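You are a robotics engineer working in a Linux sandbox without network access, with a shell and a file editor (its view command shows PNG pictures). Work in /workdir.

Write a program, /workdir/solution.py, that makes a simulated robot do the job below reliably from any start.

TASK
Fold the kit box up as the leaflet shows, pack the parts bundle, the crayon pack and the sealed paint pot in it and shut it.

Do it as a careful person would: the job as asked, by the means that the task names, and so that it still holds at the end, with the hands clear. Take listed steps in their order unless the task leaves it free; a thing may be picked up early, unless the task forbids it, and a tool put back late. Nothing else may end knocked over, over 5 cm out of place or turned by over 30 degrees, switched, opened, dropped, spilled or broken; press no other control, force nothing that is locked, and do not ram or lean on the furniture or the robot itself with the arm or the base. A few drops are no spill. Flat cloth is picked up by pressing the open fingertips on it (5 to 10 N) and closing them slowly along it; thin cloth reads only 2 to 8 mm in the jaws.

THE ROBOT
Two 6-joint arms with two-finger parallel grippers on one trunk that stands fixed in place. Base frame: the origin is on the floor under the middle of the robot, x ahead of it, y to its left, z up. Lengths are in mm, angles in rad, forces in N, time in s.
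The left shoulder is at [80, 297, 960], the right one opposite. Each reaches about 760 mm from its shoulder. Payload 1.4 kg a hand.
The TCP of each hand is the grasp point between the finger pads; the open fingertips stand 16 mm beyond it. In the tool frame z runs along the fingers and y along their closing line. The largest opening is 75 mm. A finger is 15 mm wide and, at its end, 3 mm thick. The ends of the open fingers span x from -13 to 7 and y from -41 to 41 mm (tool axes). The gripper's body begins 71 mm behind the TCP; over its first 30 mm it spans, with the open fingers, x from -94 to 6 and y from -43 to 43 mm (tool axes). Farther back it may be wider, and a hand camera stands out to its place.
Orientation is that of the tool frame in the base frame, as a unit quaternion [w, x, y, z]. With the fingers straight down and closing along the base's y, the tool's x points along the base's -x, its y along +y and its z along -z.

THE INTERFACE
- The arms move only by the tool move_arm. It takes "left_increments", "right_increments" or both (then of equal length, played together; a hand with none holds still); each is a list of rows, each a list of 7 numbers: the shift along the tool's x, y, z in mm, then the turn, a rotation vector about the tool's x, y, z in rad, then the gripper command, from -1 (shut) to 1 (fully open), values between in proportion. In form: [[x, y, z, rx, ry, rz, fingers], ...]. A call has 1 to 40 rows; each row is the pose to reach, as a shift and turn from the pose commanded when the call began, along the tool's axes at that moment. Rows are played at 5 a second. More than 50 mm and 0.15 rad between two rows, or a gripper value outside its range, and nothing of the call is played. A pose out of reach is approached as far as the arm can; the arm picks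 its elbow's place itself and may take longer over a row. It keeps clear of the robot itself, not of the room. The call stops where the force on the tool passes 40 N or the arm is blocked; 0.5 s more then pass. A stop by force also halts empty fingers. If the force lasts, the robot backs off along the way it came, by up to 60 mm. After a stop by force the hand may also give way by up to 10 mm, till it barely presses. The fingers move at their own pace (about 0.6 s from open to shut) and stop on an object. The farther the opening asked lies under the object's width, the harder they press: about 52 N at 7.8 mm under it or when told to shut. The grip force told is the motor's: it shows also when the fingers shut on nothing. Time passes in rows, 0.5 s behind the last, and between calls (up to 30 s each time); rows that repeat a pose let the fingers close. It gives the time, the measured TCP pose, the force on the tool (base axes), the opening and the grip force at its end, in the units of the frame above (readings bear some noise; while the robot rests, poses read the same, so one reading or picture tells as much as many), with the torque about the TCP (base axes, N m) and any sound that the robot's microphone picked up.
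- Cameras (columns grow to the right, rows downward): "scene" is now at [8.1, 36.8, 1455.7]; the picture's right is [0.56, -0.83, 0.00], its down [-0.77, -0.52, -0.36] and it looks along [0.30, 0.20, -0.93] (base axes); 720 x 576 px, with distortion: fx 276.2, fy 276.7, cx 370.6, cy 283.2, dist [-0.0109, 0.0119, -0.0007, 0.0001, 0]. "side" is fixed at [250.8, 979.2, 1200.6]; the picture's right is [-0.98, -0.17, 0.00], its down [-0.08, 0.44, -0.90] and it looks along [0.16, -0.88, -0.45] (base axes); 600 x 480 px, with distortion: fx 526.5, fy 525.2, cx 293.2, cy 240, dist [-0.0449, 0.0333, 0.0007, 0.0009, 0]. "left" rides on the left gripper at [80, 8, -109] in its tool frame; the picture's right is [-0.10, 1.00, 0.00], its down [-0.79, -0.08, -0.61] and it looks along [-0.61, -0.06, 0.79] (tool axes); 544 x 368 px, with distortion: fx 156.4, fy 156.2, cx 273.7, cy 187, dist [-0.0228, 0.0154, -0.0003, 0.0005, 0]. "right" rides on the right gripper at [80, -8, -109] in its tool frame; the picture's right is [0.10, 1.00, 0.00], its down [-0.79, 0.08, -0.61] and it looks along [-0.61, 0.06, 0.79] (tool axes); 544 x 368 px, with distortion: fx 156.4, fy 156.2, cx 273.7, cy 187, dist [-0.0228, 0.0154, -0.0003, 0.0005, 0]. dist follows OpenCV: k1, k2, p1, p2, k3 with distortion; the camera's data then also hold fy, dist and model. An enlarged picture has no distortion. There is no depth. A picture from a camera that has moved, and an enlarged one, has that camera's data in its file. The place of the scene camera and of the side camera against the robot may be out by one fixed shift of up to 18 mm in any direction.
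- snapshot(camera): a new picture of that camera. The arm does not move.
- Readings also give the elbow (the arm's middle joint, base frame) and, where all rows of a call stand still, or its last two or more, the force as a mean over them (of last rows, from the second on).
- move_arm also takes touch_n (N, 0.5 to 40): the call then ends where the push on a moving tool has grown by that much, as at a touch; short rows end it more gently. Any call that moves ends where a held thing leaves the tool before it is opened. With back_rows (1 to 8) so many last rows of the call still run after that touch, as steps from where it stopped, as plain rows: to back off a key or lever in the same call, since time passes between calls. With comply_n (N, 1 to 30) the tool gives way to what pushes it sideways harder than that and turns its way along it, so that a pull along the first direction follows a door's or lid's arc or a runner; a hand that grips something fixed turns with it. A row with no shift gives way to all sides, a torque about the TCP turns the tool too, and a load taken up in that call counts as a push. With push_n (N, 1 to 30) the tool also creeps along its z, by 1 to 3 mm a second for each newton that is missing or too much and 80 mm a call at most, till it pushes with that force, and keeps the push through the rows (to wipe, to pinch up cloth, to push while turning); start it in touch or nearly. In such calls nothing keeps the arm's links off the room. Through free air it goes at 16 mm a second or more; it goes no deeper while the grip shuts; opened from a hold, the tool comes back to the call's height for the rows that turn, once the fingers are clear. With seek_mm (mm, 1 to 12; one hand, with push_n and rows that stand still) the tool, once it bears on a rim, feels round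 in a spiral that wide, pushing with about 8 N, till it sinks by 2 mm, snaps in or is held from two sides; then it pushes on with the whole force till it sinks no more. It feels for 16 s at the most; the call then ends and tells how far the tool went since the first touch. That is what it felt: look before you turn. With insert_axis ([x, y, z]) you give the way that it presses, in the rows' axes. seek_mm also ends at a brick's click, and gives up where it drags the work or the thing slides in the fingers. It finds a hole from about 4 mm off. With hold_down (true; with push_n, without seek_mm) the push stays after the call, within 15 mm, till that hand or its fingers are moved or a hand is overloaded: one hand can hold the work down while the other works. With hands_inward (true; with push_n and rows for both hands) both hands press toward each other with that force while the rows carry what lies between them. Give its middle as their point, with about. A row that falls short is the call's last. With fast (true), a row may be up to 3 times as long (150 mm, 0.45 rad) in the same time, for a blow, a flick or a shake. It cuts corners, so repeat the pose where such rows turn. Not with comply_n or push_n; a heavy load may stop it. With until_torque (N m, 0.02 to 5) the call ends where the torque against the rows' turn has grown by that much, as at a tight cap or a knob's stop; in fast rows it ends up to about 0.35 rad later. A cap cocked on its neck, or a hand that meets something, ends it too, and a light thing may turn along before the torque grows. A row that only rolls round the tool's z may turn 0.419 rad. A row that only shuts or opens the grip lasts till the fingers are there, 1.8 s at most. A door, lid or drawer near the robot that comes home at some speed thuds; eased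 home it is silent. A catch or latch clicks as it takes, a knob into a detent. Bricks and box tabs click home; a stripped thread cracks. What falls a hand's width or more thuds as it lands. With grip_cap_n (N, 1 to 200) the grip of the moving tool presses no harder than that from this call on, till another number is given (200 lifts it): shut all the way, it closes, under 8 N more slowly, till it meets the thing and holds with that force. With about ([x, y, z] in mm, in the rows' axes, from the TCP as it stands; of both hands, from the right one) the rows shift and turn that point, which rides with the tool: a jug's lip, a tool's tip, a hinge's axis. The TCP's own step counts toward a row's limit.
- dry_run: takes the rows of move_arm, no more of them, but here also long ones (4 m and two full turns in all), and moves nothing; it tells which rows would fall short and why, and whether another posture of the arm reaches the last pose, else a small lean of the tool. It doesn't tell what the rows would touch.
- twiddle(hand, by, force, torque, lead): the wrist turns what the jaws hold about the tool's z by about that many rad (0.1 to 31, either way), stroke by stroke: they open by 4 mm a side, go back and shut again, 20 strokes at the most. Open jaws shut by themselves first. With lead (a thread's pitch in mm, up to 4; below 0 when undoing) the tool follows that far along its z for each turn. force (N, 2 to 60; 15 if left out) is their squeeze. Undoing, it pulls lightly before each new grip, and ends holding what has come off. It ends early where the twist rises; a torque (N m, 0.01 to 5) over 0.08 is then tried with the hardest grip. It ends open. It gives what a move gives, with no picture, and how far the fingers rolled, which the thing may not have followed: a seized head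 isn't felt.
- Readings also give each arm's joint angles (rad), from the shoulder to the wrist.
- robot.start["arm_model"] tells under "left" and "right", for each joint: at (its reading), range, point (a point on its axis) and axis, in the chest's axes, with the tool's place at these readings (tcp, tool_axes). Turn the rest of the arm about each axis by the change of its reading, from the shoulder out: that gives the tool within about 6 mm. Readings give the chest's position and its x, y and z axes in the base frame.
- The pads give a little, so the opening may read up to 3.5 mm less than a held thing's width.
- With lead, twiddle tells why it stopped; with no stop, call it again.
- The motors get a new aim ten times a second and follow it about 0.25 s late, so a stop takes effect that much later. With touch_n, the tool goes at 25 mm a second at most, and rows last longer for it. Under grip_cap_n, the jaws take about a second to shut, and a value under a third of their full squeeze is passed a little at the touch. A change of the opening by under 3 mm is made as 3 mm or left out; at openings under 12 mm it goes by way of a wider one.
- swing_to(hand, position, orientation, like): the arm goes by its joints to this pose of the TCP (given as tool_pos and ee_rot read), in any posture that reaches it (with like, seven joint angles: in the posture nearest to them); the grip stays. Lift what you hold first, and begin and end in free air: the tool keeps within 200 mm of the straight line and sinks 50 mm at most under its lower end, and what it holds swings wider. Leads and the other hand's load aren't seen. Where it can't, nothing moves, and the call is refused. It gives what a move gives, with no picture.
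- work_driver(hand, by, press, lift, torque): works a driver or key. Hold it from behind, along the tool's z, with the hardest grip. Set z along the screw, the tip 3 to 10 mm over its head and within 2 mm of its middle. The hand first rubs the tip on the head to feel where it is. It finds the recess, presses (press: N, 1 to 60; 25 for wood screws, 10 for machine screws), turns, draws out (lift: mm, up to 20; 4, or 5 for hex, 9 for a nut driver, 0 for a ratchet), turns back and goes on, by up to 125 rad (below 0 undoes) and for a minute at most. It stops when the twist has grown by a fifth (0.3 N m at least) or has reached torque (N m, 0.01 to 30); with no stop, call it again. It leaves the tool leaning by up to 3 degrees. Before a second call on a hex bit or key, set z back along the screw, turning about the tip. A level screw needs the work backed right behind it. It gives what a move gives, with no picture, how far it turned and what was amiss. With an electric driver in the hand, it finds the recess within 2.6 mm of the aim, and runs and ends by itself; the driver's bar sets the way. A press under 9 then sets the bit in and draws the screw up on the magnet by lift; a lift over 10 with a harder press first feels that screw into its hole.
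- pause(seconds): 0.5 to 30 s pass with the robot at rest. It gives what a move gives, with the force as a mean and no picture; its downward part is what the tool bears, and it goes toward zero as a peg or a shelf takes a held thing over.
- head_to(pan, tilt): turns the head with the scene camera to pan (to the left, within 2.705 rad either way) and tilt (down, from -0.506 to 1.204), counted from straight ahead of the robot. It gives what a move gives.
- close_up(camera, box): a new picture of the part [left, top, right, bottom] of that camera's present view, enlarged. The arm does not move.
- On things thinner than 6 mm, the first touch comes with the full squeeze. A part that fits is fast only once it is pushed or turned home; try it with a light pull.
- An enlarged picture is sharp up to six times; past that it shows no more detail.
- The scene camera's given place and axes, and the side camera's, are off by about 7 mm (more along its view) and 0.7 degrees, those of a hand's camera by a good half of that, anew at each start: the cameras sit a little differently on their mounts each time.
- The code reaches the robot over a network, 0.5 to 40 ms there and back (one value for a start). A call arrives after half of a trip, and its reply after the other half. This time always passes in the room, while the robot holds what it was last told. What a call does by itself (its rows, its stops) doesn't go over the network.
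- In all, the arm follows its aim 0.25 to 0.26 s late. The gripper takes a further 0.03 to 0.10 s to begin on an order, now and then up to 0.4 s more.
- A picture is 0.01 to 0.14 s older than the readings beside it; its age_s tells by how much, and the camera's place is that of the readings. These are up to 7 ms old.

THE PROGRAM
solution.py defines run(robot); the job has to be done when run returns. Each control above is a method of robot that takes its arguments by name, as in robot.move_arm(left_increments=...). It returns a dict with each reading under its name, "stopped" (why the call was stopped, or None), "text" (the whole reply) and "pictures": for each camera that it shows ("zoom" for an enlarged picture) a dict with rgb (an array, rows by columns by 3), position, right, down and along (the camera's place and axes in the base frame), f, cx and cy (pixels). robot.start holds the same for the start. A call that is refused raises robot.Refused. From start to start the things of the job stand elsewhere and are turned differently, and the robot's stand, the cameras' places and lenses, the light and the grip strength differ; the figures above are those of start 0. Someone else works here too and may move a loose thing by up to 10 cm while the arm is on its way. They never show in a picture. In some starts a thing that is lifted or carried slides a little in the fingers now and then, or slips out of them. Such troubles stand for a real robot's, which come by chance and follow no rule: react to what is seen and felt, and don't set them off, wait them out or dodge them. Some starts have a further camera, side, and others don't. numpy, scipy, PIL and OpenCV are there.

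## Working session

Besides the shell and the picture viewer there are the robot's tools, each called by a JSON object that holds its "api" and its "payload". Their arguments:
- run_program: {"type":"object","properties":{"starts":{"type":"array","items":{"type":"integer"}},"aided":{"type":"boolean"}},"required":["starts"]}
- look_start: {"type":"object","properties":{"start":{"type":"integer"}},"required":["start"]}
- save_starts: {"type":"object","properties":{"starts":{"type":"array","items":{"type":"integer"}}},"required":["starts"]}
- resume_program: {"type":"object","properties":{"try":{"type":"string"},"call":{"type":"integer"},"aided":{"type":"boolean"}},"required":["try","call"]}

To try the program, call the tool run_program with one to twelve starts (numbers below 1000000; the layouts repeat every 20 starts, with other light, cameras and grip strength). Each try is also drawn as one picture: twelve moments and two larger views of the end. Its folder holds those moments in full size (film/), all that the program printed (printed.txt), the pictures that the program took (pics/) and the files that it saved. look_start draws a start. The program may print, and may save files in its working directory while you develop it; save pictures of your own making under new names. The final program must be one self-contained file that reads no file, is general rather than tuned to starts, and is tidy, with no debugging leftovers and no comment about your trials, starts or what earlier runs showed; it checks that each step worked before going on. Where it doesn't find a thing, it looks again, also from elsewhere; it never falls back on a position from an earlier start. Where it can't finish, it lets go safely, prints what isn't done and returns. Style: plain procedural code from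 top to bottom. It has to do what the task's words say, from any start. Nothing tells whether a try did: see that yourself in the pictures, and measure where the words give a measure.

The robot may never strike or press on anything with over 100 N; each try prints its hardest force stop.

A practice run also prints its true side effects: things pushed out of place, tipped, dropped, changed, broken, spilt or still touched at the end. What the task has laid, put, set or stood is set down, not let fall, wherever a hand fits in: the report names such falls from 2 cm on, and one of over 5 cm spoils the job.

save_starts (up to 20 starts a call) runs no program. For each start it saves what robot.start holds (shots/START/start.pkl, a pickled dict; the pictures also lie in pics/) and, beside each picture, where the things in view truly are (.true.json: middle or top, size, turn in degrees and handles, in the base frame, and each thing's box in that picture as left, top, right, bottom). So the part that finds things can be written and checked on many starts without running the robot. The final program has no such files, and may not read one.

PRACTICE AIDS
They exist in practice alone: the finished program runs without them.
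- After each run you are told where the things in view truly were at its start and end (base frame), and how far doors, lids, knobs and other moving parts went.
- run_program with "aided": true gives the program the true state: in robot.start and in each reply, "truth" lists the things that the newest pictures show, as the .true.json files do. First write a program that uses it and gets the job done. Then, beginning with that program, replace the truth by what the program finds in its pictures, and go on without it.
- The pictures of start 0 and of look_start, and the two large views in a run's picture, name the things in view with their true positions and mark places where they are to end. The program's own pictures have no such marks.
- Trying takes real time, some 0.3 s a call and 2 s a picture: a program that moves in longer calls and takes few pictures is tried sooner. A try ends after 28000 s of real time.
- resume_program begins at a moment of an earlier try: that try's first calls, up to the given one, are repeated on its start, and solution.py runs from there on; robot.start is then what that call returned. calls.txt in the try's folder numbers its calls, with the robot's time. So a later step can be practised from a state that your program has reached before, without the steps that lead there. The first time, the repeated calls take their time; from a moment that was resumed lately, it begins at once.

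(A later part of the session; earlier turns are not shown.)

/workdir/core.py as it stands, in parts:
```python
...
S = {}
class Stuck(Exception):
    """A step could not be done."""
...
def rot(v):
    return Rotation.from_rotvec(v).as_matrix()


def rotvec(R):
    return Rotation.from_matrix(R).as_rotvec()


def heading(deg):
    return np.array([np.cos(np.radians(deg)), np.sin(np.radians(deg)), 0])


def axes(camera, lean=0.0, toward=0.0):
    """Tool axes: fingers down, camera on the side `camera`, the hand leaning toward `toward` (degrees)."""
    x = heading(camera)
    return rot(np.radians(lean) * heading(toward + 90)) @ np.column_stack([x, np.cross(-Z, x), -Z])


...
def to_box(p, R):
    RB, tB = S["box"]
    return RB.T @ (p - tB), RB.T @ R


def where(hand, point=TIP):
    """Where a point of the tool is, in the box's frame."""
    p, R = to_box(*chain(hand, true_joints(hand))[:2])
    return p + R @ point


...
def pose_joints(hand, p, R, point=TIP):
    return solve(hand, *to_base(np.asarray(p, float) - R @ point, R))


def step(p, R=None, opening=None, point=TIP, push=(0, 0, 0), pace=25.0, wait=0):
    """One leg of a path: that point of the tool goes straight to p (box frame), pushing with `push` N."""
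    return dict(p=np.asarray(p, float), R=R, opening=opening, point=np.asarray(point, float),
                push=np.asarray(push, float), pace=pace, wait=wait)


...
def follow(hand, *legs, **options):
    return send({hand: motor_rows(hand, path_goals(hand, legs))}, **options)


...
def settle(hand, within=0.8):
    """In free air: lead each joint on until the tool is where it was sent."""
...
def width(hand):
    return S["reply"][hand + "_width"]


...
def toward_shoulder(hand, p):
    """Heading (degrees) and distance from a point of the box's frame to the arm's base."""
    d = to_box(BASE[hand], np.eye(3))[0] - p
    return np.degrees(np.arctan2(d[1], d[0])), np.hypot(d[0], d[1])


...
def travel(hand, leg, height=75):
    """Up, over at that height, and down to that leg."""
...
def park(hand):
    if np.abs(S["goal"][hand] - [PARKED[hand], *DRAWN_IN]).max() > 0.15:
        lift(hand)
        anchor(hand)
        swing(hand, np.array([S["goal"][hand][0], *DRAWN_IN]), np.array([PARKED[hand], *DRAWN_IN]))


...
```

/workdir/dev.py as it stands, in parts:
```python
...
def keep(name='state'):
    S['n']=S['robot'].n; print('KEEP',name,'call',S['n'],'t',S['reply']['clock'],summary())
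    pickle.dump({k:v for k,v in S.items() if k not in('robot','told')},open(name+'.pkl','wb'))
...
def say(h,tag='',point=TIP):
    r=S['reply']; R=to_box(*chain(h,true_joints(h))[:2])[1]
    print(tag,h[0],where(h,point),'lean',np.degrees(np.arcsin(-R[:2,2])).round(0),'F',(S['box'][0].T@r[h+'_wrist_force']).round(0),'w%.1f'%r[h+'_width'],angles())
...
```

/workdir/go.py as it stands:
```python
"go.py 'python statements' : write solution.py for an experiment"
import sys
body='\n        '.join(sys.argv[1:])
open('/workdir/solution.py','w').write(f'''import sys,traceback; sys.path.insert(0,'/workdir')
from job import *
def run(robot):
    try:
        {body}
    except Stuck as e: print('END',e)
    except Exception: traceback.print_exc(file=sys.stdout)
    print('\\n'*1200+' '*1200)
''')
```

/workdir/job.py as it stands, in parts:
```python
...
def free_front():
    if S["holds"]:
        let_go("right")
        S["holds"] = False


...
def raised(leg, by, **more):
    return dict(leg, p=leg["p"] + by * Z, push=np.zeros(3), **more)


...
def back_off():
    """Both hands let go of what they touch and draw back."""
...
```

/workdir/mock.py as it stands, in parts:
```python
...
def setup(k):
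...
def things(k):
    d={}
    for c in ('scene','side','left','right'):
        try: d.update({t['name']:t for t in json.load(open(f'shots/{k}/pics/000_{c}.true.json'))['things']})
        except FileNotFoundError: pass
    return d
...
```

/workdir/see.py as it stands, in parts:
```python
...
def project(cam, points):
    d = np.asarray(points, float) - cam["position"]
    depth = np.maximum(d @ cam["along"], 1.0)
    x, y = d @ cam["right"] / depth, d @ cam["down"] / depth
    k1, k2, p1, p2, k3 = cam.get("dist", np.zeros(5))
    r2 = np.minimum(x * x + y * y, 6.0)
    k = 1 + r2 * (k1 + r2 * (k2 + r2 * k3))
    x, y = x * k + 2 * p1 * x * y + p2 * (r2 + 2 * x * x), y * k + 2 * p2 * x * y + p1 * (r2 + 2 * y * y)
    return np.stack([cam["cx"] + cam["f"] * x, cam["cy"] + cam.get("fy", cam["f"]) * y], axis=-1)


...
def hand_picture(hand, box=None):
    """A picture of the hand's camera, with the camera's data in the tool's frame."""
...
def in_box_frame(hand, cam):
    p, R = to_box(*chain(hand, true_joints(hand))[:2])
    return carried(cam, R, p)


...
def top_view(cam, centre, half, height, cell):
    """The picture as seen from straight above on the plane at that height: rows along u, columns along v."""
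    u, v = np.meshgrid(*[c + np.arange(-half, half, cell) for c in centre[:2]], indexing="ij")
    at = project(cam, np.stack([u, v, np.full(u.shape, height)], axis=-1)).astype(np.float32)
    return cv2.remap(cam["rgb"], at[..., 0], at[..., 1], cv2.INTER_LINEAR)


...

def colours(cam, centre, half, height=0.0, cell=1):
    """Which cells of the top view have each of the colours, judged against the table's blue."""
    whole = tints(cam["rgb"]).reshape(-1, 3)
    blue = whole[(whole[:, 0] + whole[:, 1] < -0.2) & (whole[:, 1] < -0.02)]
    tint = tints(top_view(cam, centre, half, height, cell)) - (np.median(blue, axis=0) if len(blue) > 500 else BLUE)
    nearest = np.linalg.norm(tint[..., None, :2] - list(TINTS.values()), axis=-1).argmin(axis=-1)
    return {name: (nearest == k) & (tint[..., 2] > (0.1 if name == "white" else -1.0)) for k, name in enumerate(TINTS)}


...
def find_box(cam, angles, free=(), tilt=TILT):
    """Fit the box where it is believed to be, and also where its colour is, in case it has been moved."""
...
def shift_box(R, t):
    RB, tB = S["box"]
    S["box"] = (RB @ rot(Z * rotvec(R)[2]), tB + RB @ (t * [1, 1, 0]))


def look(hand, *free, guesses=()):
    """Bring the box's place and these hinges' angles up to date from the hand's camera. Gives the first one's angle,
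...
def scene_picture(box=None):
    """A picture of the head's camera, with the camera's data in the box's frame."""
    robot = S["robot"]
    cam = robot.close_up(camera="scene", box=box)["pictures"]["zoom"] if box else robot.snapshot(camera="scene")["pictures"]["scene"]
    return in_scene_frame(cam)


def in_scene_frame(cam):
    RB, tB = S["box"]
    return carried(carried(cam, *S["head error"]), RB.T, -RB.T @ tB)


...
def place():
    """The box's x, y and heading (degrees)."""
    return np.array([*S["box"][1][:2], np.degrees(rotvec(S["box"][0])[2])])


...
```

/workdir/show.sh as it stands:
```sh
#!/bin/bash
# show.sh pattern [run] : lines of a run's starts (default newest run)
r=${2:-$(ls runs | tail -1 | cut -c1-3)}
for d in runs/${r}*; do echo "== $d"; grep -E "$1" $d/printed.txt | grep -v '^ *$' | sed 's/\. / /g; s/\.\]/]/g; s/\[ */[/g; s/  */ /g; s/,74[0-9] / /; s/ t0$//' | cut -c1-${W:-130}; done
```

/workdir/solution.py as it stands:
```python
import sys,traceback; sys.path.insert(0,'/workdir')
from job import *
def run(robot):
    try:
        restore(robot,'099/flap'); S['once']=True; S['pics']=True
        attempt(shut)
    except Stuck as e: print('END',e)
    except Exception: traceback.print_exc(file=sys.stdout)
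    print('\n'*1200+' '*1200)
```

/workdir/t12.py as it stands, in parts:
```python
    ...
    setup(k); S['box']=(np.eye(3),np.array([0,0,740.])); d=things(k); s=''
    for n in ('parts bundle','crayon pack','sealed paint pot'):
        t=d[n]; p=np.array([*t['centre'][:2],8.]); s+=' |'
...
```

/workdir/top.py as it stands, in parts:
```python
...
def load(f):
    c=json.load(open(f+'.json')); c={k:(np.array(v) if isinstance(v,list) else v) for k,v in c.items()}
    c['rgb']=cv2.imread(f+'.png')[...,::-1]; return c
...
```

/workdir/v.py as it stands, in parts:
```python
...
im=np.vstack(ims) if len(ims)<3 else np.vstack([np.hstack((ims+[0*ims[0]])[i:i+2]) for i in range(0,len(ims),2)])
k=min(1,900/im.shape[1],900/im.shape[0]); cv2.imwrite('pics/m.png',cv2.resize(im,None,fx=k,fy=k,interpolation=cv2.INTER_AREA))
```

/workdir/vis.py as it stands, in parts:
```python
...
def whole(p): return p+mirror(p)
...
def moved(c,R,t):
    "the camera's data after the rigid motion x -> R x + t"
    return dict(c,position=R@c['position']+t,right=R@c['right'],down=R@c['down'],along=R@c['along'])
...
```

```bash
cd /workdir; cat > pack.py <<'E'
from job import *

# The goods: length, width and height, the place in the box, and the outlines (length, width, corner radius) and colours
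# by which each is known; the last colour is its own.
GOODS = {"parts bundle": ((84, 50, 16), (30, 32), (((84, 50, 6), ("card", "white")), ((33, 50, 0), ("white",)))),
         "crayon pack": ((74, 40, 17), (32, -33), (((74, 40, 0), ("yellow",)),)),
         "paint pot": ((38, 38, 24), (-42, 0), (((38, 38, 19), ("white", "orange")),))}
CORNER = (6, 0, 16)


def locate(cam, name, near, within):
    """The place (u, v) and heading of one of the goods in a picture, or None."""
    (_, _, high), _, parts = GOODS[name]
    half, floor, eye = within + 70, 5.0, cam["position"]
    seen, corner = colours(cam, near, half, floor + high), near[:2] - half
    around = np.array([heading(turn)[:2] for turn in range(5, 360, 10)])
    outlines = [np.sign(around) * [l / 2 - r, w / 2 - r] + r * around for (l, w, r), _ in parts]
    areas = [cv2.morphologyEx(np.uint8(np.any([seen[tint] for tint in tints], axis=0)), cv2.MORPH_CLOSE, np.ones((5, 5))) > 0
             for _, tints in parts]

    def masks(x):
        for outline, area in zip(outlines, areas):
            flat = outline @ rot(np.radians(x[2]) * Z)[:2, :2].T + x[:2] - eye[:2]
            points = np.concatenate([flat, flat * (1 - high / (eye[2] - floor))]) + eye[:2] - corner
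            hull = cv2.convexHull((points[:, ::-1] * 16).astype(np.int32))
            yield cv2.fillConvexPoly(np.zeros(area.shape, np.uint8), hull, 255, cv2.LINE_AA, 4) / np.float32(255), area

    cost = lambda x: sum(mask.sum() - 2 * mask[area].sum() for mask, area in masks(x))
    count, _, stats, middles = cv2.connectedComponentsWithStats(np.uint8(seen[parts[-1][1][-1]]))
    best, found = 0.55, None
    for k in range(1, count):
        if 150 < stats[k, 4] < 7000 and np.abs(middles[k] - half).max() < within + 20:
            x = min((np.array([*(middles[k, ::-1] + corner), yaw]) for yaw in range(0, 180, 15)), key=cost)
            for size in (6, 3):
                x = minimize(cost, x, method="Nelder-Mead",
                             options=dict(initial_simplex=np.vstack([x, x + size * np.eye(3)]), xatol=0.3, fatol=5)).x
            match = min(mask[area].sum() / (mask.sum() + (cv2.dilate(mask, np.ones((15, 15))) - mask)[area].sum())
                        for mask, area in list(masks(x))[-1 if np.abs(x[:2]).max() < 125 else 0:])
            if match > best:
                best, found = match, x
    S["match"] = best  #dev
    return found
E
cat > t15.py <<'E'
from mock import *
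from pack import *
import pack
d=pickle.load(open('/workdir/runs/077_start18/goods.pkl','rb'))
for k,(a,b,(p,yaw)) in d.items():
    n=k.replace('sealed ','')
    for c in (a,b):
        t=time.time(); x=locate(c,n,p,110); print(n,None if x is None else x-[*p[:2],yaw],'%.2f'%S['match'],'%.1fs'%(time.time()-t),c['position']-p)
    tn=tints(top_view(b,p,12,p[2]+GOODS[n][0][2],1)); whole=tints(b['rgb']).reshape(-1,3); blue=whole[(whole[:,0]+whole[:,1]<-0.2)&(whole[:,1]<-0.02)]
    print('   tint',(np.median(tn.reshape(-1,3),0)-np.median(blue,0))*100)
for k in range(20):
    raw=setup(k); cam=in_scene_frame(raw); th=things(k); s=''
    for n in GOODS:
        t=th[n.replace('paint','sealed paint')]; p=to_box(np.array(t['centre']),np.eye(3))[0]
        x=locate(cam,n,np.array([60,-200,0.]),300)
        s+=' | '+('None' if x is None else '%4.0f %4.0f %4.0f'%(*(x[:2]-p[:2]),(x[2]+place()[2]-t['yaw']+90)%180-90))+' %.2f'%S['match']
    print(k,s)
E
OMP_NUM_THREADS=1 python3 t15.py
```

```text
paint pot [-12.1   2.3  89.9] 0.75 0.1s [-93.7  28.  150.7]
paint pot [-11.8   2.8  86.9] 0.77 0.1s [-93.7  28.  150.7]
   tint [ 41.1  38.  -20.9]
crayon pack [-10.1   0.5 179.8] 0.92 0.1s [-120.4   25.8  116.4]
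crayon pack [-11.4   1.1 179.6] 0.90 0.0s [-120.4   25.8  116.4]
   tint [ 33.  140.3  -1.1]
parts bundle [ -8.4   1.3 176.2] 0.63 0.1s [-134.8   19.1   79.2]
parts bundle [ -8.4   1.3 176.1] 0.61 0.1s [-134.8   19.1   79.2]
   tint [17.5 24.6 26.8]
0  |   11   -1    1 0.84 |    9   -2    2 0.92 | None 0.55
1  | None 0.55 |    8   -6   -1 0.90 | None 0.55
2  |    2  -23   -1 0.82 |    1  -17    2 0.90 | None 0.55
3  |   -3   -5    1 0.89 |    8   -2  -35 0.68 | None 0.55
4  | None 0.55 |    8   -6    0 0.93 |   10   -6   89 0.59
5  | None 0.55 |    5    8    2 0.76 | None 0.55
6  |    5   -8    0 0.90 |    6   -4    1 0.94 | None 0.55
7  |   17  -21    0 0.83 |   13  -20   -0 0.91 | None 0.55
8  | None 0.55 | None 0.55 | None 0.55
9  |   10   -3    0 0.81 |    8   -4    4 0.89 | None 0.55
10  |   13   -1    0 0.81 |   10   -1    0 0.92 | None 0.55
11  |   21   -9    4 0.80 |   15   -6    4 0.90 | None 0.55
12  | None 0.55 |   16   -1    2 0.92 |   20   -2   43 0.57
13  |    1  -10   -0 0.81 |    2   -7    1 0.92 | None 0.55
14  |    5  -11    5 0.74 |    6  -12    1 0.93 | None 0.55
15  |    4   -2    0 0.86 |    3   -1   -0 0.94 | None 0.55
16  |    3   -2    2 0.80 |    3   -0   -0 0.94 | None 0.55
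17  |   13   -3    0 0.81 |   11   -3    0 0.92 | None 0.55
18  |   17   -5    1 0.82 | None 0.55 | None 0.55
19  | None 0.55 |   18    9  -42 0.56 | None 0.55
```

```bash
cd /workdir; cat > t16.py <<'E'
from mock import *
from pack import *
d=pickle.load(open('/workdir/runs/077_start18/goods.pkl','rb'))
PAL={'table':(60,90,160),'board':(0,90,0),'white':(255,255,255),'card':(160,120,70),'yellow':(255,255,0),'orange':(255,80,0)}
def tile(cam,p,h):
    v=top_view(cam,p,55,h,1); c=colours(cam,p,55,h); m=np.zeros_like(v)
    for k in c: m[c[k]]=PAL[k]
    return np.vstack([v,m])
T=[tile(b,p,p[2]+GOODS[k.replace('sealed ','')][0][2]) for k,(a,b,(p,yaw)) in d.items()]
for k in (0,2,4,6,9,10,13,15,17):
    raw=setup(k); cam=in_scene_frame(raw); t=things(k)['sealed paint pot']; p=to_box(np.array(t['centre']),np.eye(3))[0]
    T.append(tile(cam,p,31))
cv2.imwrite('pics/m.png',np.hstack(T)[...,::-1])
E
OMP_NUM_THREADS=1 python3 t16.py
```

```text
(no output)
```

View /workdir/pics/m.png

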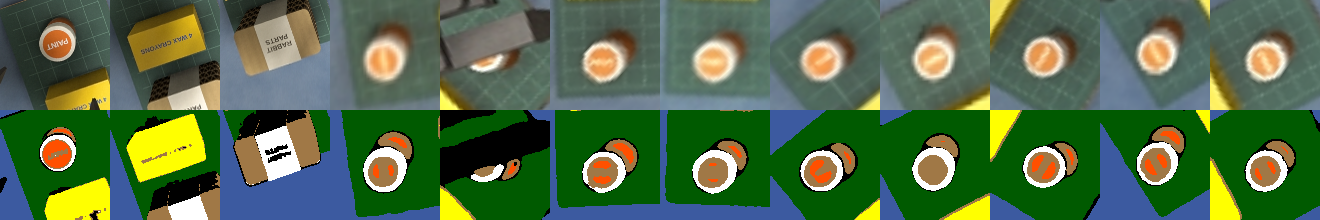

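```bash
cd /workdir; cat > pack.py <<'E'
from job import *

# The goods: length, width and height, and the place in the box.
GOODS = {"parts bundle": ((84, 50, 16), (30, 32)), "crayon pack": ((74, 40, 17), (32, -33)), "paint pot": ((38, 38, 24), (-42, 0))}
CORNER = (6, 0, 16)


def marks(name, yaw, side):
    """Where one of the goods shows its own colour and where it is brown, seen from above. `side` is how far its flank shows."""
    at = np.stack(np.meshgrid(*[np.arange(-64, 65)] * 2, indexing="ij"), axis=-1)
    block = lambda l, w, shift=0: (np.abs((at - shift) @ rot(np.radians(yaw) * Z)[:2, :2]) < [l / 2, w / 2]).all(axis=-1)
    radius = np.linalg.norm(at, axis=-1)
    if name == "paint pot":
        return (radius > 14.5) & (radius < 19.3), radius < 13
    if name == "parts bundle":
        return block(33, 50), block(76, 42) & ~block(39, 50)
    return np.any([block(74, 40, side * k) for k in (0, 0.5, 1)], axis=0), radius < 0


def locate(cam, name, near, within, floor=5):
    """The place (u, v) and heading of one of the goods in a picture, and how well it matches (up to 1)."""
    high, eye = GOODS[name][0][2], cam["position"]
    seen = colours(cam, near, within + 64, floor + high)
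    own = cv2.morphologyEx(np.float32(seen["yellow" if name == "crayon pack" else "white"]), cv2.MORPH_CLOSE, np.ones((4, 4)))
    brown, found = np.float32(seen["card"] | seen["orange"]), []
    share = lambda image, mask: cv2.matchTemplate(image, np.float32(mask / max(1, mask.sum())), cv2.TM_CCORR)
    for yaw in (0,) if name == "paint pot" else range(0, 180, 4):
        mark, rest = marks(name, yaw, (eye[:2] - near[:2]) * high / (eye[2] - floor))
        around = (cv2.dilate(np.uint8(mark), np.ones((9, 9))) > 0) & ~mark
        match = share(own, mark) - share(own, around) - 0.5 * share(1 - brown, rest)
        found.append((match.max(), *(near[:2] - within + np.unravel_index(match.argmax(), match.shape)), yaw))
    return np.array(max(found)[1:]), max(found)[0]
E
cat > t15.py <<'E'
from mock import *
from pack import *
import pack
d=pickle.load(open('/workdir/runs/077_start18/goods.pkl','rb'))
for k,(a,b,(p,yaw)) in d.items():
    n=k.replace('sealed ','')
    for c in (a,b):
        t=time.time(); x,m=locate(c,n,p,110); print(n,x-[*p[:2],yaw],'%.2f'%m,'%.1fs'%(time.time()-t),c['position']-p,[round(locate(c,n,p,30,f)[1]*100) for f in range(-8,20,3)])
for k in range(20):
    raw=setup(k); cam=in_scene_frame(raw); th=things(k); s=''; t0=time.time()
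    for n in GOODS:
        t=th[n.replace('paint','sealed paint')]; p=to_box(np.array(t['centre']),np.eye(3))[0]
        x,m=locate(cam,n,to_box(np.array([560,-20,740.]),np.eye(3))[0],300)
        s+=' | %4.0f %4.0f %4.0f'%(*(x[:2]-p[:2]),(x[2]+place()[2]-t['yaw']+90)%180-90)+' %.2f'%m
    print(k,s,'%.1fs'%(time.time()-t0))
E
OMP_NUM_THREADS=1 python3 t15.py
```

```text
paint pot [-10.   2.  71.] 0.61 0.1s [-93.7  28.  150.7] [44, 56, 63, 66, 60, 59, 56, 48, 40, 30]
paint pot [-10.   3.  71.] 0.64 0.0s [-93.7  28.  150.7] [49, 60, 65, 67, 65, 61, 58, 49, 39, 29]
crayon pack [ -6.  -0. 175.] 0.84 0.2s [-120.4   25.8  116.4] [67, 84, 92, 89, 85, 80, 76, 70, 66, 61]
crayon pack [ -6.  -0. 175.] 0.82 0.2s [-120.4   25.8  116.4] [75, 89, 91, 87, 84, 79, 74, 69, 64, 60]
parts bundle [ -8.   3. 179.] 0.79 0.2s [-134.8   19.1   79.2] [33, 33, 42, 62, 79, 85, 81, 69, 55, 38]
parts bundle [ -7.   2. 179.] 0.80 0.2s [-134.8   19.1   79.2] [33, 36, 43, 61, 77, 82, 81, 68, 55, 38]
0  |    4    4   -0 0.43 |    6   -2    4 0.59 |   10   -2   -8 0.54 2.1s
1  |  -23  274  -24 0.04 |   10   -4   -0 0.72 |    5   -3  -24 0.45 2.1s
2  |   -1  -19   -1 0.46 |    5  -14    3 0.71 |  129  145  -45 0.27 2.1s
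3  |   -2   -5    1 0.45 |    1   -5   -3 0.64 |  238  276   29 0.23 2.2s
4  |    9   -0   -0 0.28 |    5   -0   -8 0.54 |    9   -3   88 0.57 2.2s
5  |    1    5   -7 0.39 |    7    8    1 0.68 |    5   -2  -83 0.65 2.2s
6  |    7   -9    1 0.44 |    7   -4   -3 0.69 |   10   -3  -87 0.53 2.3s
7  |   16  -22    2 0.43 |   15  -23    2 0.65 |   10  -19   82 0.63 2.3s
8  |  331  290  -82 0.22 |   63  -48  -14 0.13 |   10   -2   30 0.48 2.1s
9  |    8    4    4 0.49 |    8   -3   -4 0.63 |    7   -5   52 0.50 2.2s
10  |   11   -3    3 0.40 |    9   -1   -5 0.61 |    7   -3   63 0.68 2.1s
11  |   15   -6    0 0.44 |   16   -4    4 0.59 |   11   -4  -56 0.47 2.2s
12  |  287  268   -9 0.15 |   16   -1    3 0.62 |   18    1   63 0.45 2.2s
13  |   -3   -6   -2 0.45 |    3   -6    2 0.64 |    3   -2   30 0.54 2.1s
14  |    4   -2    1 0.28 |    6  -10    1 0.65 |   11  -10  -39 0.45 2.1s
15  |    1   -3   -3 0.46 |    3    2    1 0.70 |    1    1  -31 0.51 2.0s
16  |    0    2    7 0.51 |    4    1    3 0.69 |    2    2  -21 0.70 2.1s
17  |   10   -4    0 0.44 |   11   -0    4 0.64 |    8   -0  -28 0.69 2.2s
18  |   14   -7    0 0.44 |   56   25   32 0.01 |   82  212   72 0.24 2.1s
19  |  183  438  -22 0.25 |   19   11  -38 0.60 |    7   -4  -18 0.59 2.1s
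```

```bash
cd /workdir; cat >> pack.py <<'E'


def find_goods():
    """With both arms parked, the head's camera finds the three goods, and the box if that has been moved."""
    for hand in HANDS:
        park(hand)
    found = {}
    for pan, spot in ((0.15, (540, 10)), (-0.3, (500, -200)), (0.5, (500, 200)), (0, (330, 0))):
        S["reply"] = S["robot"].head_to(pan=pan, tilt=1.05)
        near, cam = to_box(np.array([*spot, TABLE]), np.eye(3))[0], scene_picture()
        R, t, _, count = find_box(cam, S["angle"]); print("  scene box", t, count, np.degrees(rotvec(R)[2]))  #dev
        if count >= 40 and np.linalg.norm(t) + 100 * np.linalg.norm(rotvec(R)) > 20:
            shift_box(R, t)
            found = {}
            continue
        middle, size = project(cam, near), np.array(cam["rgb"].shape[1::-1])
        cam = scene_picture([int(k) for k in (*np.maximum(middle - size / 5.5, 0), *np.minimum(middle + size / 5.5, size))])
        for name in GOODS:
            x, match = locate(cam, name, near, 310); told_good(name, x, match, cam)  #dev
            if match > 0.42 and name not in found:
                found[name] = x
        if len(found) == len(GOODS):
            return found
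    raise Stuck("not all the goods are to be seen")


def extent(name, yaw):
    """Half of what one of the goods takes up along u and v."""
    half = np.array(GOODS[name][0][:2]) / 2
    return half if name == "paint pot" else np.abs(rot(np.radians(yaw) * Z)[:2, :2]) @ half


def spare(spots, half, others):
    """The least gap that a thing at each of these spots leaves to the box's walls and to the other goods."""
    gaps = [(np.abs(spots - x[:2]) - half - extent(name, x[2])).max(axis=-1) for name, x in others.items()]
    return np.min([([87, 74] - np.abs(spots - [0, 3]) - half).min(axis=-1), *gaps], axis=0)


def beside(name, p, camera, tilt, z, **more):
    """The leg that has the fingers on both sides of one of the goods at p, with their lowest corners at height z."""
    ahead = np.interp(tilt, (0, 55), (14, -9)) + (0 if name == "paint pot" else 10)
    return step([*p[:2], z] + ahead * heading(camera), axes(camera, tilt, camera), point=CORNER, **more)


def reaches(hand, *legs):
    return min(pose_joints(hand, leg["p"], leg["R"], leg["point"])[1] for leg in legs) > 0.04


def plan_grasp(name, x, slot, hands):
    """The hand, the camera's heading and the least tilt with which one of the goods can be taken and put in its slot."""
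    for hand in hands:
        cameras = [toward_shoulder(hand, np.array([*x[:2], 0]))[0]] if name == "paint pot" else [x[2], x[2] + 180]
        for tilt in range(16, 58 if name == "paint pot" else 38, 3):
            for camera in cameras:
                if reaches(hand, *[beside(name, *way, tilt, z) for way in ((x, camera), (slot, 180)) for z in (0, 54)]):
                    return hand, camera, tilt


def aim_at(hand, name, x):
    """From above it, the hand's camera tells where one of the goods is."""
    cam = in_box_frame(hand, hand_picture(hand))
    x, match = locate(cam, name, x, 125); told_good(name, x, match, cam)  #dev
    if match < 0.4:
        raise Stuck(f"the {name} is not to be seen")
    return x


def on_top(name, x, z=0, **more):
    """The right hand's leg that has its shut fingertips on the near end of a flat thing, leaning as little as will reach."""
    (length, _, high), middle = GOODS[name][0], np.array([*x[:2], 0])
    back = toward_shoulder("right", middle)[0]
    along = heading(x[2]) * np.sign(heading(x[2]) @ heading(back))
    legs = [step(middle + (length / 2 - 17) * along + (high + 5 + z) * Z, axes(back + 90, lean, back), 0, **more) for lean in range(10, 66, 4)]
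    return next((leg for leg in legs if reaches("right", leg, raised(leg, 35 - z))), legs[-1])


def draw_near(name, x):
    """What lies too far off to be gripped is drawn nearer with the fingertips on its top."""
    travel("right", on_top(name, x, 35))
    leg = on_top(name, aim_at("right", name, x), pace=8)
    back, far = toward_shoulder("right", leg["p"])
    end = dict(leg, p=leg["p"] + np.clip(far - 535, 40, 130) * heading(back) - 5 * Z, push=-4 * Z, wait=2)
    follow("right", raised(leg, 35, pace=20), raised(leg, 10, pace=12))
    settle("right", 2)
    follow("right", raised(leg, -5, pace=4), dict(leg, p=leg["p"] - 3 * Z, push=-5 * Z, wait=1)); say("right", "on top")
    follow("right", end); say("right", "drawn")
    follow("right", raised(end, 0), raised(end, 40))


def put_in(name, x, packed):
    """Take one of the goods and set it down in the box, clear of those that are packed."""
    (_, wide, _), usual = GOODS[name]
    spots = np.stack(np.meshgrid(np.arange(-70, 71, 2), np.arange(-55, 56, 2)), axis=-1).reshape(-1, 2)
    slot = spots[(np.minimum(spare(spots, extent(name, 0) + [0, 6], packed), 6) - np.linalg.norm(spots - usual, axis=1) / 40).argmax()]
    plan = plan_grasp(name, x, slot, HANDS[::-1]); print("  plan", name, x, slot, plan)  #dev
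    if not plan:
        return draw_near(name, x)
    hand, camera, tilt = plan
    travel(hand, beside(name, x, camera, tilt, 60, opening=wide + 24))
    x = aim_at(hand, name, x)
    plan = plan_grasp(name, x, slot, [hand])
    if not plan:
        return None
    at = lambda z, **more: beside(name, x, *plan[1:], z, **more)
    over = lambda z, **more: beside(name, slot, 180, plan[2], z, **more)
    follow(hand, at(54), at(32, pace=12))
    settle(hand, 1.5)
    follow(hand, at(1, pace=6, wait=1)); say(hand, "down", CORNER)
    if where(hand, CORNER)[2] > 14:
        raise Stuck(f"the fingers did not get round the {name}")
    follow(hand, at(2, opening=0, wait=6), grip_cap_n=28); say(hand, "grip", CORNER)
    if abs(width(hand) - wide + 2) > 6:
        raise Stuck(f"the fingers did not get hold of the {name}")
    follow(hand, at(54, pace=12), over(54, pace=18)); say(hand, "over", CORNER)
    if width(hand) < wide - 10:
        raise Stuck(f"the {name} slipped out of the fingers")
    look(hand)
    follow(hand, over(54), over(30, pace=10))
    settle(hand, 1.5)
    follow(hand, over(0, pace=6, wait=2)); say(hand, "set", CORNER)
    follow(hand, over(1, opening=wide + 9, wait=3), over(54, pace=12)); say(hand, "off", CORNER)


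def pack():
    """Till all the goods lie in the box, the nearest one that does not is put in."""
    free_front()
    for _ in range(12):
        goods = find_goods()
        packed = {name: x for name, x in goods.items()
                  if spare(x[:2], extent(name, x[2]), {other: y for other, y in goods.items() if other != name}) > -3}
        if len(packed) == len(goods):
            return
        name = min(goods.keys() - packed.keys(), key=lambda name: toward_shoulder("right", goods[name] * [1, 1, 0])[1])
        keep(f"good{S['robot'].n}")
        try:
            put_in(name, goods[name], packed)
        except Stuck as trouble:
            print("FAIL", trouble)  #dev
            back_off()
    raise Stuck("not all the goods are in the box")
E
cat >> dev.py <<'E'
def told_good(name,x,match,cam):
    tr=S.get('tr',{}); t=tr.get(name.replace('paint','sealed paint')); b=tr.get('kit box'); s=''
    if t and b:
        p=rot(-np.radians(b['yaw'])*Z)@(np.array(t['centre'])-[*b['centre'][:2],740]); s='true %s %d'%(p.round(),(t['yaw']-b['yaw'])%180)
    pickle.dump(dict(cam=cam,name=name,x=x,s=s),open(f"good{S['robot'].n:03d}{name[:2]+name[3]}.pkl",'wb'))
    print(f"  good{S['robot'].n}",name,x.round(),'%.2f'%match,s)
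E
sed -i 's/^from job import \*$/from pack import */' go.py; grep -n import go.py; python3 go.py "restore(robot,'099/flap'); S['once']=True" "pack(); keep('packed')"
```

```text
2:import sys
4:open('/workdir/solution.py','w').write(f'''import sys,traceback; sys.path.insert(0,'/workdir')
5:from pack import *
```

{"api": "resume_program", "payload": {"try": "099_start2", "call": 311, "aided": true}}

```text
start 2: the program ran to its end; ended at 823 s after 143 calls; force stops 0; side effects: none; picture: runs/101_start2/film.png
truly, at the start (base frame, mm): kit box middle [422.0, 123.0, 741.0], turned 72.0 degrees; parts bundle middle [719.0, -111.0, 755.0], turned -63.0 degrees; kit box inside top [420.0, 123.0, 743.0], turned 72.0 degrees; crayon pack middle [648.0, -147.0, 755.0], turned -63.0 degrees; sealed paint pot middle [577.0, -183.0, 759.0], turned -63.0 degrees; kit box back wall middle [326.0, 155.0, 741.0], turned to -0.0 degrees (shut 90.0, open 0.0); kit box left back ear middle [292.0, 48.0, 741.0], turned to 0.0 degrees (shut 90.0, open 0.0); kit box lid middle [236.0, 185.0, 741.0], turned to 0.0 degrees (shut 90.0, open 0.0); kit box left lid wing middle [201.0, 87.0, 741.0], turned to 0.0 degrees (shut 90.0, open 0.0); kit box left side middle [386.0, 16.0, 741.0], turned to 0.0 degrees (shut 90.0, open 0.0); kit box right back ear middle [363.0, 261.0, 741.0], turned to 0.0 degrees (shut 90.0, open 0.0); kit box right lid wing middle [266.0, 283.0, 741.0], turned to 0.0 degrees (shut 90.0, open 0.0); kit box right side middle [457.0, 230.0, 741.0], turned to 0.0 degrees (shut 90.0, open 0.0); kit box lid flap middle [150.0, 213.0, 741.0], turned to 0.0 degrees (shut 90.0, open 0.0); kit box left front ear middle [482.0, -16.0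, 741.0], turned to 0.0 degrees (shut 90.0, open 0.0); kit box front wall middle [517.0, 91.0, 741.0], turned to -0.0 degrees (shut 90.0, open 0.0)
truly, at the end (base frame, mm): kit box middle [440.0, 163.0, 741.0], turned 52.0 degrees; parts bundle middle [437.0, 209.0, 751.0], turned 53.0 degrees; kit box inside top [439.0, 164.0, 743.0], turned 52.0 degrees; crayon pack middle [490.0, 172.0, 751.0], turned 52.0 degrees; sealed paint pot middle [417.0, 130.0, 755.0], turned -23.0 degrees; kit box lid flap middle [279.0, 289.0, 890.0], turned to 62.0 degrees (shut 90.0, open 0.0); kit box right lid wing middle [374.0, 327.0, 828.0], turned to 92.5 degrees (shut 90.0, open 0.0); kit box lid middle [312.0, 263.0, 817.0], turned to 26.2 degrees (shut 90.0, open 0.0); kit box left lid wing middle [265.0, 188.0, 828.0], turned to 93.2 degrees (shut 90.0, open 0.0)
truly, parts that move: kit box back wall turns from 90 (shut) to 0 (open) degrees: -0 at the start, -0 to 25.8 on the way, 25.3 at the end; kit box left back ear turns from 90 (shut) to 0 (open) degrees: 0 at the start, 0 to 94 on the way, 94 at the end; kit box lid turns from 90 (shut) to 0 (open) degrees: 0 at the start, 0 to 26.5 on the way, 26.2 at the end; kit box left lid wing turns from 90 (shut) to 0 (open) degrees: 0 at the start, 0 to 93.2 on the way, 93.2 at the end; kit box left side turns from 90 (shut) to 0 (open) degrees: 0 at the start, 0 to 88.4 on the way, 88.4 at the end; kit box right back ear turns from 90 (shut) to 0 (open) degrees: 0 at the start, 0 to 92.7 on the way, 92.7 at the end; kit box right lid wing turns from 90 (shut) to 0 (open) degrees: 0 at the start, 0 to 92.5 on the way, 92.5 at the end; kit box right side turns from 90 (shut) to 0 (open) degrees: 0 at the start, 0 to 90.8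 on the way, 90.7 at the end
 RS=91 LFE=89 RFE=90 FW=89 WT=80 IW=99 LBE=94 RBE=93 BW=25 LID=26 LW=93 RW=92 FL=62 box 440,163 52
```

```bash
cd /workdir; W=130 ./show.sh . | grep -v KEEP | head -90
```

```text
== runs/101_start2
off r [-41.2 -81 65.5] lean [-41 -0] F [9 -1 -2] w33.8 BW=26 box 441,162 52
 scene box [-1.6 5 0.2] 81 -0.13247228670794783
 good320 parts bundle [-43 -393 60] 0.54 true [-44 -387 15] 65
 good320 crayon pack [-115 -352 64] 0.68 true [-116 -353 15] 65
 good320 paint pot [-192 -321 0] 0.47 true [-188 -320 19] 65
 plan paint pot [-192.4 -321.1 0 ] [-42 -1] ('right', np.float64(140.07335828170494), 22)
 good324 paint pot [-199 -317 0] 0.42 true [-188 -320 19] 65
down r [-202.3 -315.2 4.2] lean [-17 14] F [0 1 3] w61.8 
grip r [-202.9 -314.7 4 ] lean [-17 14] F [-4 4 1] w36.6 
over r [-48.5 -1.2 52.1] lean [-22 -0] F [-15 -0 -0] w36.6 
 look332 r [64] [-5 -1] 0.1 err [1 -13] 
set r [-45.9 -0.4 1.6] lean [-22 -0] F [3 -0 3] w36.6 
off r [-46.7 -0.3 56.2] lean [-22 -0] F [-7 -0 -4] w46.7 box 440,163 52
 scene box [3.1 4.9 0.2] 81 -0.2109838798210472
 good343 parts bundle [-39 -394 64] 0.54 true [-44 -389 15] 65
 good343 crayon pack [-111 -351 64] 0.68 true [-116 -355 15] 65
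 good343 paint pot [-36 11 0] 0.47 true [-40 -2 15] 105
 plan crayon pack [-111.1 -351.2 64 ] [32 -33] None
 good347 crayon pack [-118 -351 64] 0.85 true [-116 -355 15] 65
on top r [-110.1 -333.1 21.2] lean [-17 13] F [4 -1 3] w0.0 
drawn r [-161.7 -294.9 22.1] lean [-19 14] F [5 -4 1] w0.0 
 scene box [3.2 4.8 0.2] 80 -0.28774596793915025
 good359 parts bundle [-38 -393 64] 0.53 true [-44 -389 15] 65
 good359 crayon pack [-167 -316 64] 0.74 true [-171 -320 15] 65
 good359 paint pot [-36 11 0] 0.49 true [-40 -2 15] 105
 plan crayon pack [-167.1 -316.2 64 ] [32 -33] None
 good363 crayon pack [-173 -315 64] 0.54 true [-171 -320 15] 65
on top r [-164 -297 20] lean [-8 6] F [9 -4 3] w0.0 
drawn r [-187.7 -277.7 21.5] lean [-10 7] F [5 -3 2] w0.0 
 scene box [3.2 4.8 0.2] 82 -0.272704503484094
 good375 parts bundle [-38 -393 64] 0.53 true [-44 -389 15] 65
 good375 crayon pack [-194 -298 64] 0.76 true [-198 -304 15] 66
 good375 paint pot [-36 11 0] 0.48 true [-40 -2 15] 105
 plan crayon pack [-194.1 -298.2 64 ] [32 -33] ('right', np.float64(64.0), 37)
 good379 crayon pack [-204 -300 64] 0.85 true [-198 -304 15] 66
down r [-199.7 -293.1 4.2] lean [15 33] F [-1 1 3] w63.4 
grip r [-201.4 -292.5 3.3] lean [15 33] F [4 -1 2] w38.9 
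over r [22.9 -33.8 54 ] lean [-37 -0] F [-2 -0 -1] w38.9 
 look387 r [33] [1 -2] 0.2 err [2 -16] 
set r [23.9 -31.3 3.3] lean [-37 -0] F [-6 0 3] w38.9 
off r [23.7 -32.9 56.8] lean [-37 -0] F [8 -2 -3] w49.0 
 scene box [1.9 7.1 0.2] 81 -0.48611035795981494
 good399 parts bundle [-43 -390 60] 0.53 true [-44 -389 15] 65
 good399 crayon pack [40 -24 0] 0.78 true [37 -34 11] 0
 good399 paint pot [-37 13 0] 0.46 true [-40 -2 15] 105
 plan parts bundle [-43.2 -390.3 60 ] [30 33] None
 good403 parts bundle [-52 -386 60] 0.65 true [-44 -389 15] 65
on top r [-36.7 -363.5 22.1] lean [-33 24] F [5 -4 3] w0.0 
drawn r [-139.9 -292.8 22.7] lean [-34 24] F [4 -3 1] w0.0 
 scene box [1.9 7.1 0.2] 81 -0.4896711662638852
 good416 parts bundle [-139 -326 76] 0.55 true [-139 -326 15] 75
 good416 crayon pack [40 -24 0] 0.79 true [37 -34 11] 0
 good416 paint pot [-37 13 0] 0.46 true [-40 -2 15] 105
 plan parts bundle [-139.2 -326.3 76 ] [30 33] None
 good420 parts bundle [-147 -322 76] 0.78 true [-139 -326 15] 75
on top r [-139.9 -297.8 19.5] lean [-11 9] F [-2 2 3] w0.0 
drawn r [-165.9 -279 21.5] lean [-13 10] F [6 -3 1] w0.0 
 scene box [1.8 7.2 0.2] 82 -0.49698594078741826
 good433 parts bundle [-161 -312 76] 0.55 true [-159 -312 15] 78
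 good433 crayon pack [40 -24 0] 0.78 true [37 -34 11] 0
 good433 paint pot [-37 13 0] 0.46 true [-40 -2 15] 105
 plan parts bundle [-161.2 -312.3 76 ] [30 33] ('right', np.float64(76.0), 37)
 good437 parts bundle [-170 -306 76] 0.86 true [-159 -312 15] 78
down r [-166.7 -298.6 4 ] lean [8 36] F [1 -1 4] w74.2 
grip r [-168 -297.4 4.3] lean [8 36] F [7 -3 -0] w49.6 
over r [20.9 32.7 53.3] lean [-37 0] F [-12 -1 1] w49.6 
 look445 r [24] [-0 1] -0.2 err [2 -14] 
set r [23 32.6 4.5] lean [-38 0] F [0 0 2] w49.6 
off r [21.6 32.2 55.6] lean [-37 0] F [1 -1 -2] w59.5 
 scene box [2.1 5.2 0.2] 79 -0.3564600057867842
 good454 parts bundle [36 43 4] 0.52 true [34 31 11] 1
 good454 crayon pack [40 -26 0] 0.78 true [38 -34 11] 0
 good454 paint pot [-37 11 0] 0.46 true [-40 -2 15] 105
```

```bash
cd /workdir; cat > t16.py <<'E'
from pack import *
PAL={'table':(60,90,160),'board':(0,90,0),'white':(255,255,255),'card':(160,120,70),'yellow':(255,255,0),'orange':(255,80,0)}
def tile(f):
    d=pickle.load(open(f,'rb')); cam,p,n=d['cam'],d['x'],d['name']; h=5+GOODS[n][0][2]; eye=cam['position']
    v=top_view(cam,p,64.5,h,1); c=colours(cam,p,64.5,h); m=np.zeros_like(v)
    for k in c: m[c[k]]=PAL[k]
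    mark,rest=marks(n,p[2],(eye[:2]-p[:2])*GOODS[n][0][2]/(eye[2]-5))
    for im in (v,m): cv2.drawContours(im,cv2.findContours(np.uint8(mark),cv2.RETR_LIST,cv2.CHAIN_APPROX_NONE)[0],-1,(255,0,255))
    return cv2.resize(np.vstack([v,m]),None,fx=1.5,fy=1.5)
if __name__=='__main__':
    r=sys.argv[1]
    cv2.imwrite('pics/m.png',np.hstack([tile(glob.glob(f'runs/{r}*/good{a}*.pkl')[0]) for a in sys.argv[2:]])[...,::-1])
E
ls runs/101_start2/good32* ; OMP_NUM_THREADS=1 python3 t16.py 101 320pan 324pan 454pan 320pat 454pat 403pat 363cry
```

```text
runs/101_start2/good320.pkl
runs/101_start2/good320cry.pkl
runs/101_start2/good320pan.pkl
runs/101_start2/good320pat.pkl
runs/101_start2/good324pan.pkl
```

View /workdir/pics/m.png

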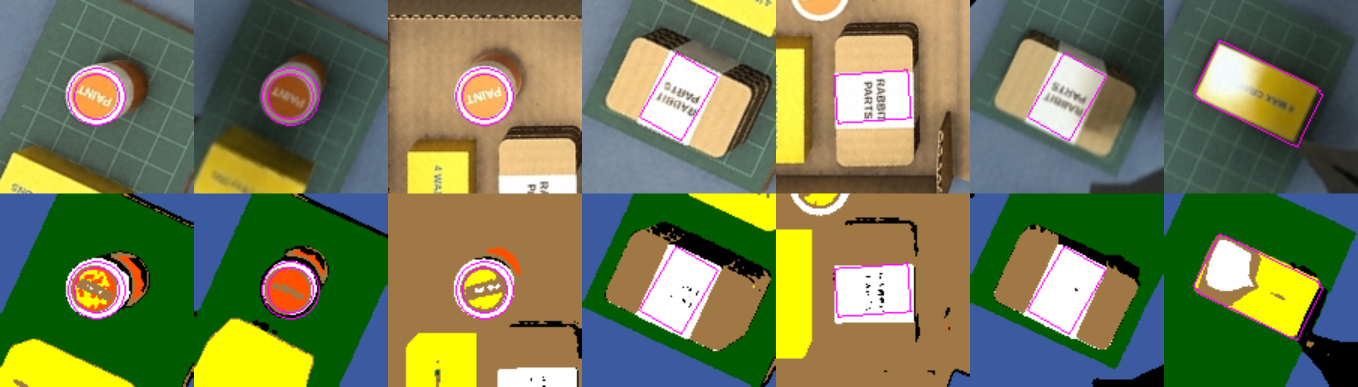

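```bash
cd /workdir; python3 - <<'E'
s=open('pack.py').read()
a=s.index('def marks'); b=s.index('def find_goods')
s=s[:a]+'''def marks(name, yaw, flank):
    """Seen from above: where one of the goods is light, and where it is coloured. Its side shows as far as `flank`."""
    at = np.stack(np.meshgrid(*[np.arange(-64, 65)] * 2, indexing="ij"), axis=-1)
    block = lambda l, w, side=0: np.any([(np.abs((at - side * k * flank) @ rot(np.radians(yaw) * Z)[:2, :2]) < [l / 2, w / 2]).all(axis=-1)
                                         for k in (0, 0.5, 1)], axis=0)
    disc = lambda radius, side=0: np.linalg.norm(at - side * flank, axis=-1) < radius
    if name == "paint pot":
        return (disc(19.5) | disc(19.5, 0.25)) & ~disc(14.5), disc(13)
    if name == "parts bundle":
        return block(38, 51, 0.3), block(76, 42) & ~block(44, 50)
    return block(75, 41, 1), block(70, 36)


def locate(cam, name, near, within):
    """The place (u, v) and heading of one of the goods in a picture, and how well it matches (up to 1)."""
    high, eye, floor = GOODS[name][0][2], cam["position"], 5
    seen = colours(cam, near, within + 64, floor + high, dimmest=-0.5)
    light = seen["white"] | seen["yellow"] & (name == "crayon pack")
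    light = cv2.morphologyEx(np.float32(light), cv2.MORPH_CLOSE, np.ones((3, 3)))
    coloured = {"paint pot": seen["orange"] | seen["yellow"] | seen["card"], "parts bundle": seen["card"], "crayon pack": seen["yellow"]}
    share = lambda image, mask: cv2.matchTemplate(np.float32(image), np.float32(mask / mask.sum()), cv2.TM_CCORR)
    found = []
    for yaw in (0,) if name == "paint pot" else range(0, 180, 3):
        mark, rest = marks(name, yaw, (eye[:2] - near[:2]) * high / (eye[2] - floor))
        around = (cv2.dilate(np.uint8(mark), np.ones((11, 11))) > 0) & ~mark
        match = share(light, mark) - share(light, around) - 0.5 * share(~coloured[name], rest)
        found.append((match.max(), *(near[:2] - within + np.unravel_index(match.argmax(), match.shape)), yaw))
    return np.array(max(found)[1:]), max(found)[0]


'''+s[b:]
open('pack.py','w').write(s)
s=open('see.py').read()
s=s.replace('''def colours(cam, centre, half, height=0.0, cell=1):
    """Which cells of the top view have each of the colours, judged against the table's blue."""''','''def colours(cam, centre, half, height=0.0, cell=1, dimmest=0.1):
    """Which cells of the top view have each of the colours, judged against the table's blue, as is the dimmest white."""''')
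s=s.replace('(0.1 if name == "white" else -1.0)','(dimmest if name == "white" else -1.0)')
open('see.py','w').write(s)
E
cat > t17.py <<'E'
from pack import *
import pack
for f in sorted(glob.glob(f'runs/{sys.argv[1]}*/good[0-9][0-9][0-9]???.pkl')):
    d=pickle.load(open(f,'rb')); cam,n=d['cam'],d['name']; scene=cam['position'][2]>500
    if len(sys.argv)>2 and f[-10:-7] not in sys.argv[2:] and scene: continue
    near=np.array([-50,-200,0.]) if scene else d['x']; w=310 if scene else 125
    x,m=locate(cam,n,near,w)
    c2=dict(cam,rgb=cam['rgb'].copy()); u,v=project(cam,[*x[:2],22]); r=cam['f']/np.linalg.norm(cam['position']-[*x[:2],22])*45
    cv2.circle(c2['rgb'],(int(u),int(v)),int(r),(60,100,80),-1); x2,m2=locate(c2,n,near,w)
    print(f[-10:-4],'S' if scene else 'H',x.round(),'%.2f'%m,d['s'],' false %.2f'%m2,x2[:2].round())
E
OMP_NUM_THREADS=1 python3 t17.py 101 320 454; sed -i 's/,\[round(locate(c,n,p,30,f)\[1\]\*100) for f in range(-8,20,3)\])/)/' t15.py; OMP_NUM_THREADS=1 python3 t15.py
```

```text
320cry S [-117. -356.   66.] 0.77 true [-116. -353.   15.] 65  false 0.28 [ 111. -442.]
320pan S [-193. -322.    0.] 0.75 true [-188. -320.   19.] 65  false 0.17 [200. -85.]
320pat S [ -42. -395.   66.] 0.78 true [ -44. -387.   15.] 65  false 0.31 [ 123. -449.]
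324pan H [-200. -319.    0.] 0.71 true [-188. -320.   19.] 65  false 0.12 [ -75. -404.]
347cry H [-119. -353.   66.] 0.77 true [-116. -355.   15.] 65  false 0.06 [ -45. -388.]
363cry H [-174. -316.   66.] 0.56 true [-171. -320.   15.] 65  false 0.15 [ -59. -380.]
379cry H [-202. -294.   66.] 0.76 true [-198. -304.   15.] 66  false -0.12 [-329. -356.]
403pat H [ -51. -387.   66.] 0.79 true [ -44. -389.   15.] 65  false 0.13 [  55. -359.]
420pat H [-148. -323.   75.] 0.89 true [-139. -326.   15.] 75  false -0.37 [-154. -327.]
437pat H [-172. -309.   78.] 0.77 true [-159. -312.   15.] 78  false -0.22 [-276. -238.]
454cry S [ 41. -26.   3.] 0.76 true [ 38. -34.  11.] 0  false 0.29 [ 113. -442.]
454pan S [-38.   9.   0.] 0.74 true [-40.  -2.  15.] 105  false 0.18 [196. -91.]
454pat S [40. 42.  0.] 0.94 true [34. 31. 11.] 1  false 0.31 [ 125. -448.]
paint pot [-10.   1.  71.] 0.71 0.0s [-93.7  28.  150.7]
paint pot [-10.   1.  71.] 0.72 0.0s [-93.7  28.  150.7]
crayon pack [-10.  -0. 179.] 0.81 0.3s [-120.4   25.8  116.4]
crayon pack [-11.  -0. 179.] 0.76 0.3s [-120.4   25.8  116.4]
parts bundle [ -9.   0. 179.] 0.77 0.4s [-134.8   19.1   79.2]
parts bundle [ -9.   1. 182.] 0.81 0.4s [-134.8   19.1   79.2]
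0  |   10   -4    1 0.68 |    9   -3    4 0.71 |    8   -3   -8 0.63 3.0s
1  | -236   34   87 0.27 |    9   -5   -0 0.67 |    6   -6  -24 0.56 2.8s
2  |    2  -21   -0 0.73 |    4  -15    3 0.66 |  345  359  -45 0.32 2.8s
3  |   -4   -5    2 0.74 |   -3   -5   -1 0.41 |   20  273   29 0.26 2.9s
4  | -286   88   49 0.48 |    7   -6   -2 0.69 |    9   -5   88 0.69 3.3s
5  |  -14    1   -5 0.35 |    5    4    1 0.51 |    4   -3  -83 0.80 3.1s
6  |    7   -7   -0 0.73 |    6   -5   -0 0.83 |    9   -4  -87 0.67 3.0s
7  |   17  -19    1 0.75 |   14  -23    1 0.74 |    9  -20   82 0.59 3.0s
8  |  186  378   75 0.58 |  -30  108  -15 0.22 |    9   -3   30 0.54 3.0s
9  |   10   -1    1 0.77 |    7   -4   -2 0.76 |    8   -8   52 0.58 3.1s
10  |   12    0   -0 0.69 |    9   -2   -3 0.74 |    6   -4   63 0.79 3.0s
11  |   22   -8    1 0.71 |   17   -5    1 0.67 |   10   -6  -56 0.74 3.1s
12  |   11   -5   -6 0.40 |   15   -1    3 0.65 |   17   -1   63 0.67 3.1s
13  |    0  -10    0 0.76 |    2   -7    0 0.79 |    2   -5   30 0.67 3.4s
14  |    5  -11    3 0.32 |    7  -11    0 0.70 |   11  -12  -39 0.67 3.0s
15  |    3   -3    2 0.74 |    3    1   -1 0.70 |    2   -0  -31 0.65 3.0s
16  |    2   -0    0 0.70 |    3    1    0 0.78 |    2    0  -21 0.80 3.0s
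17  |   13   -4    2 0.73 |   10   -1    5 0.77 |    8   -1  -28 0.76 3.0s
18  |   17   -4    0 0.77 |  -52   62   39 0.24 | -103  244   72 0.27 3.0s
19  |   92  429   57 0.27 |   10    2   -9 0.34 |    6   -6  -18 0.69 3.0s
```

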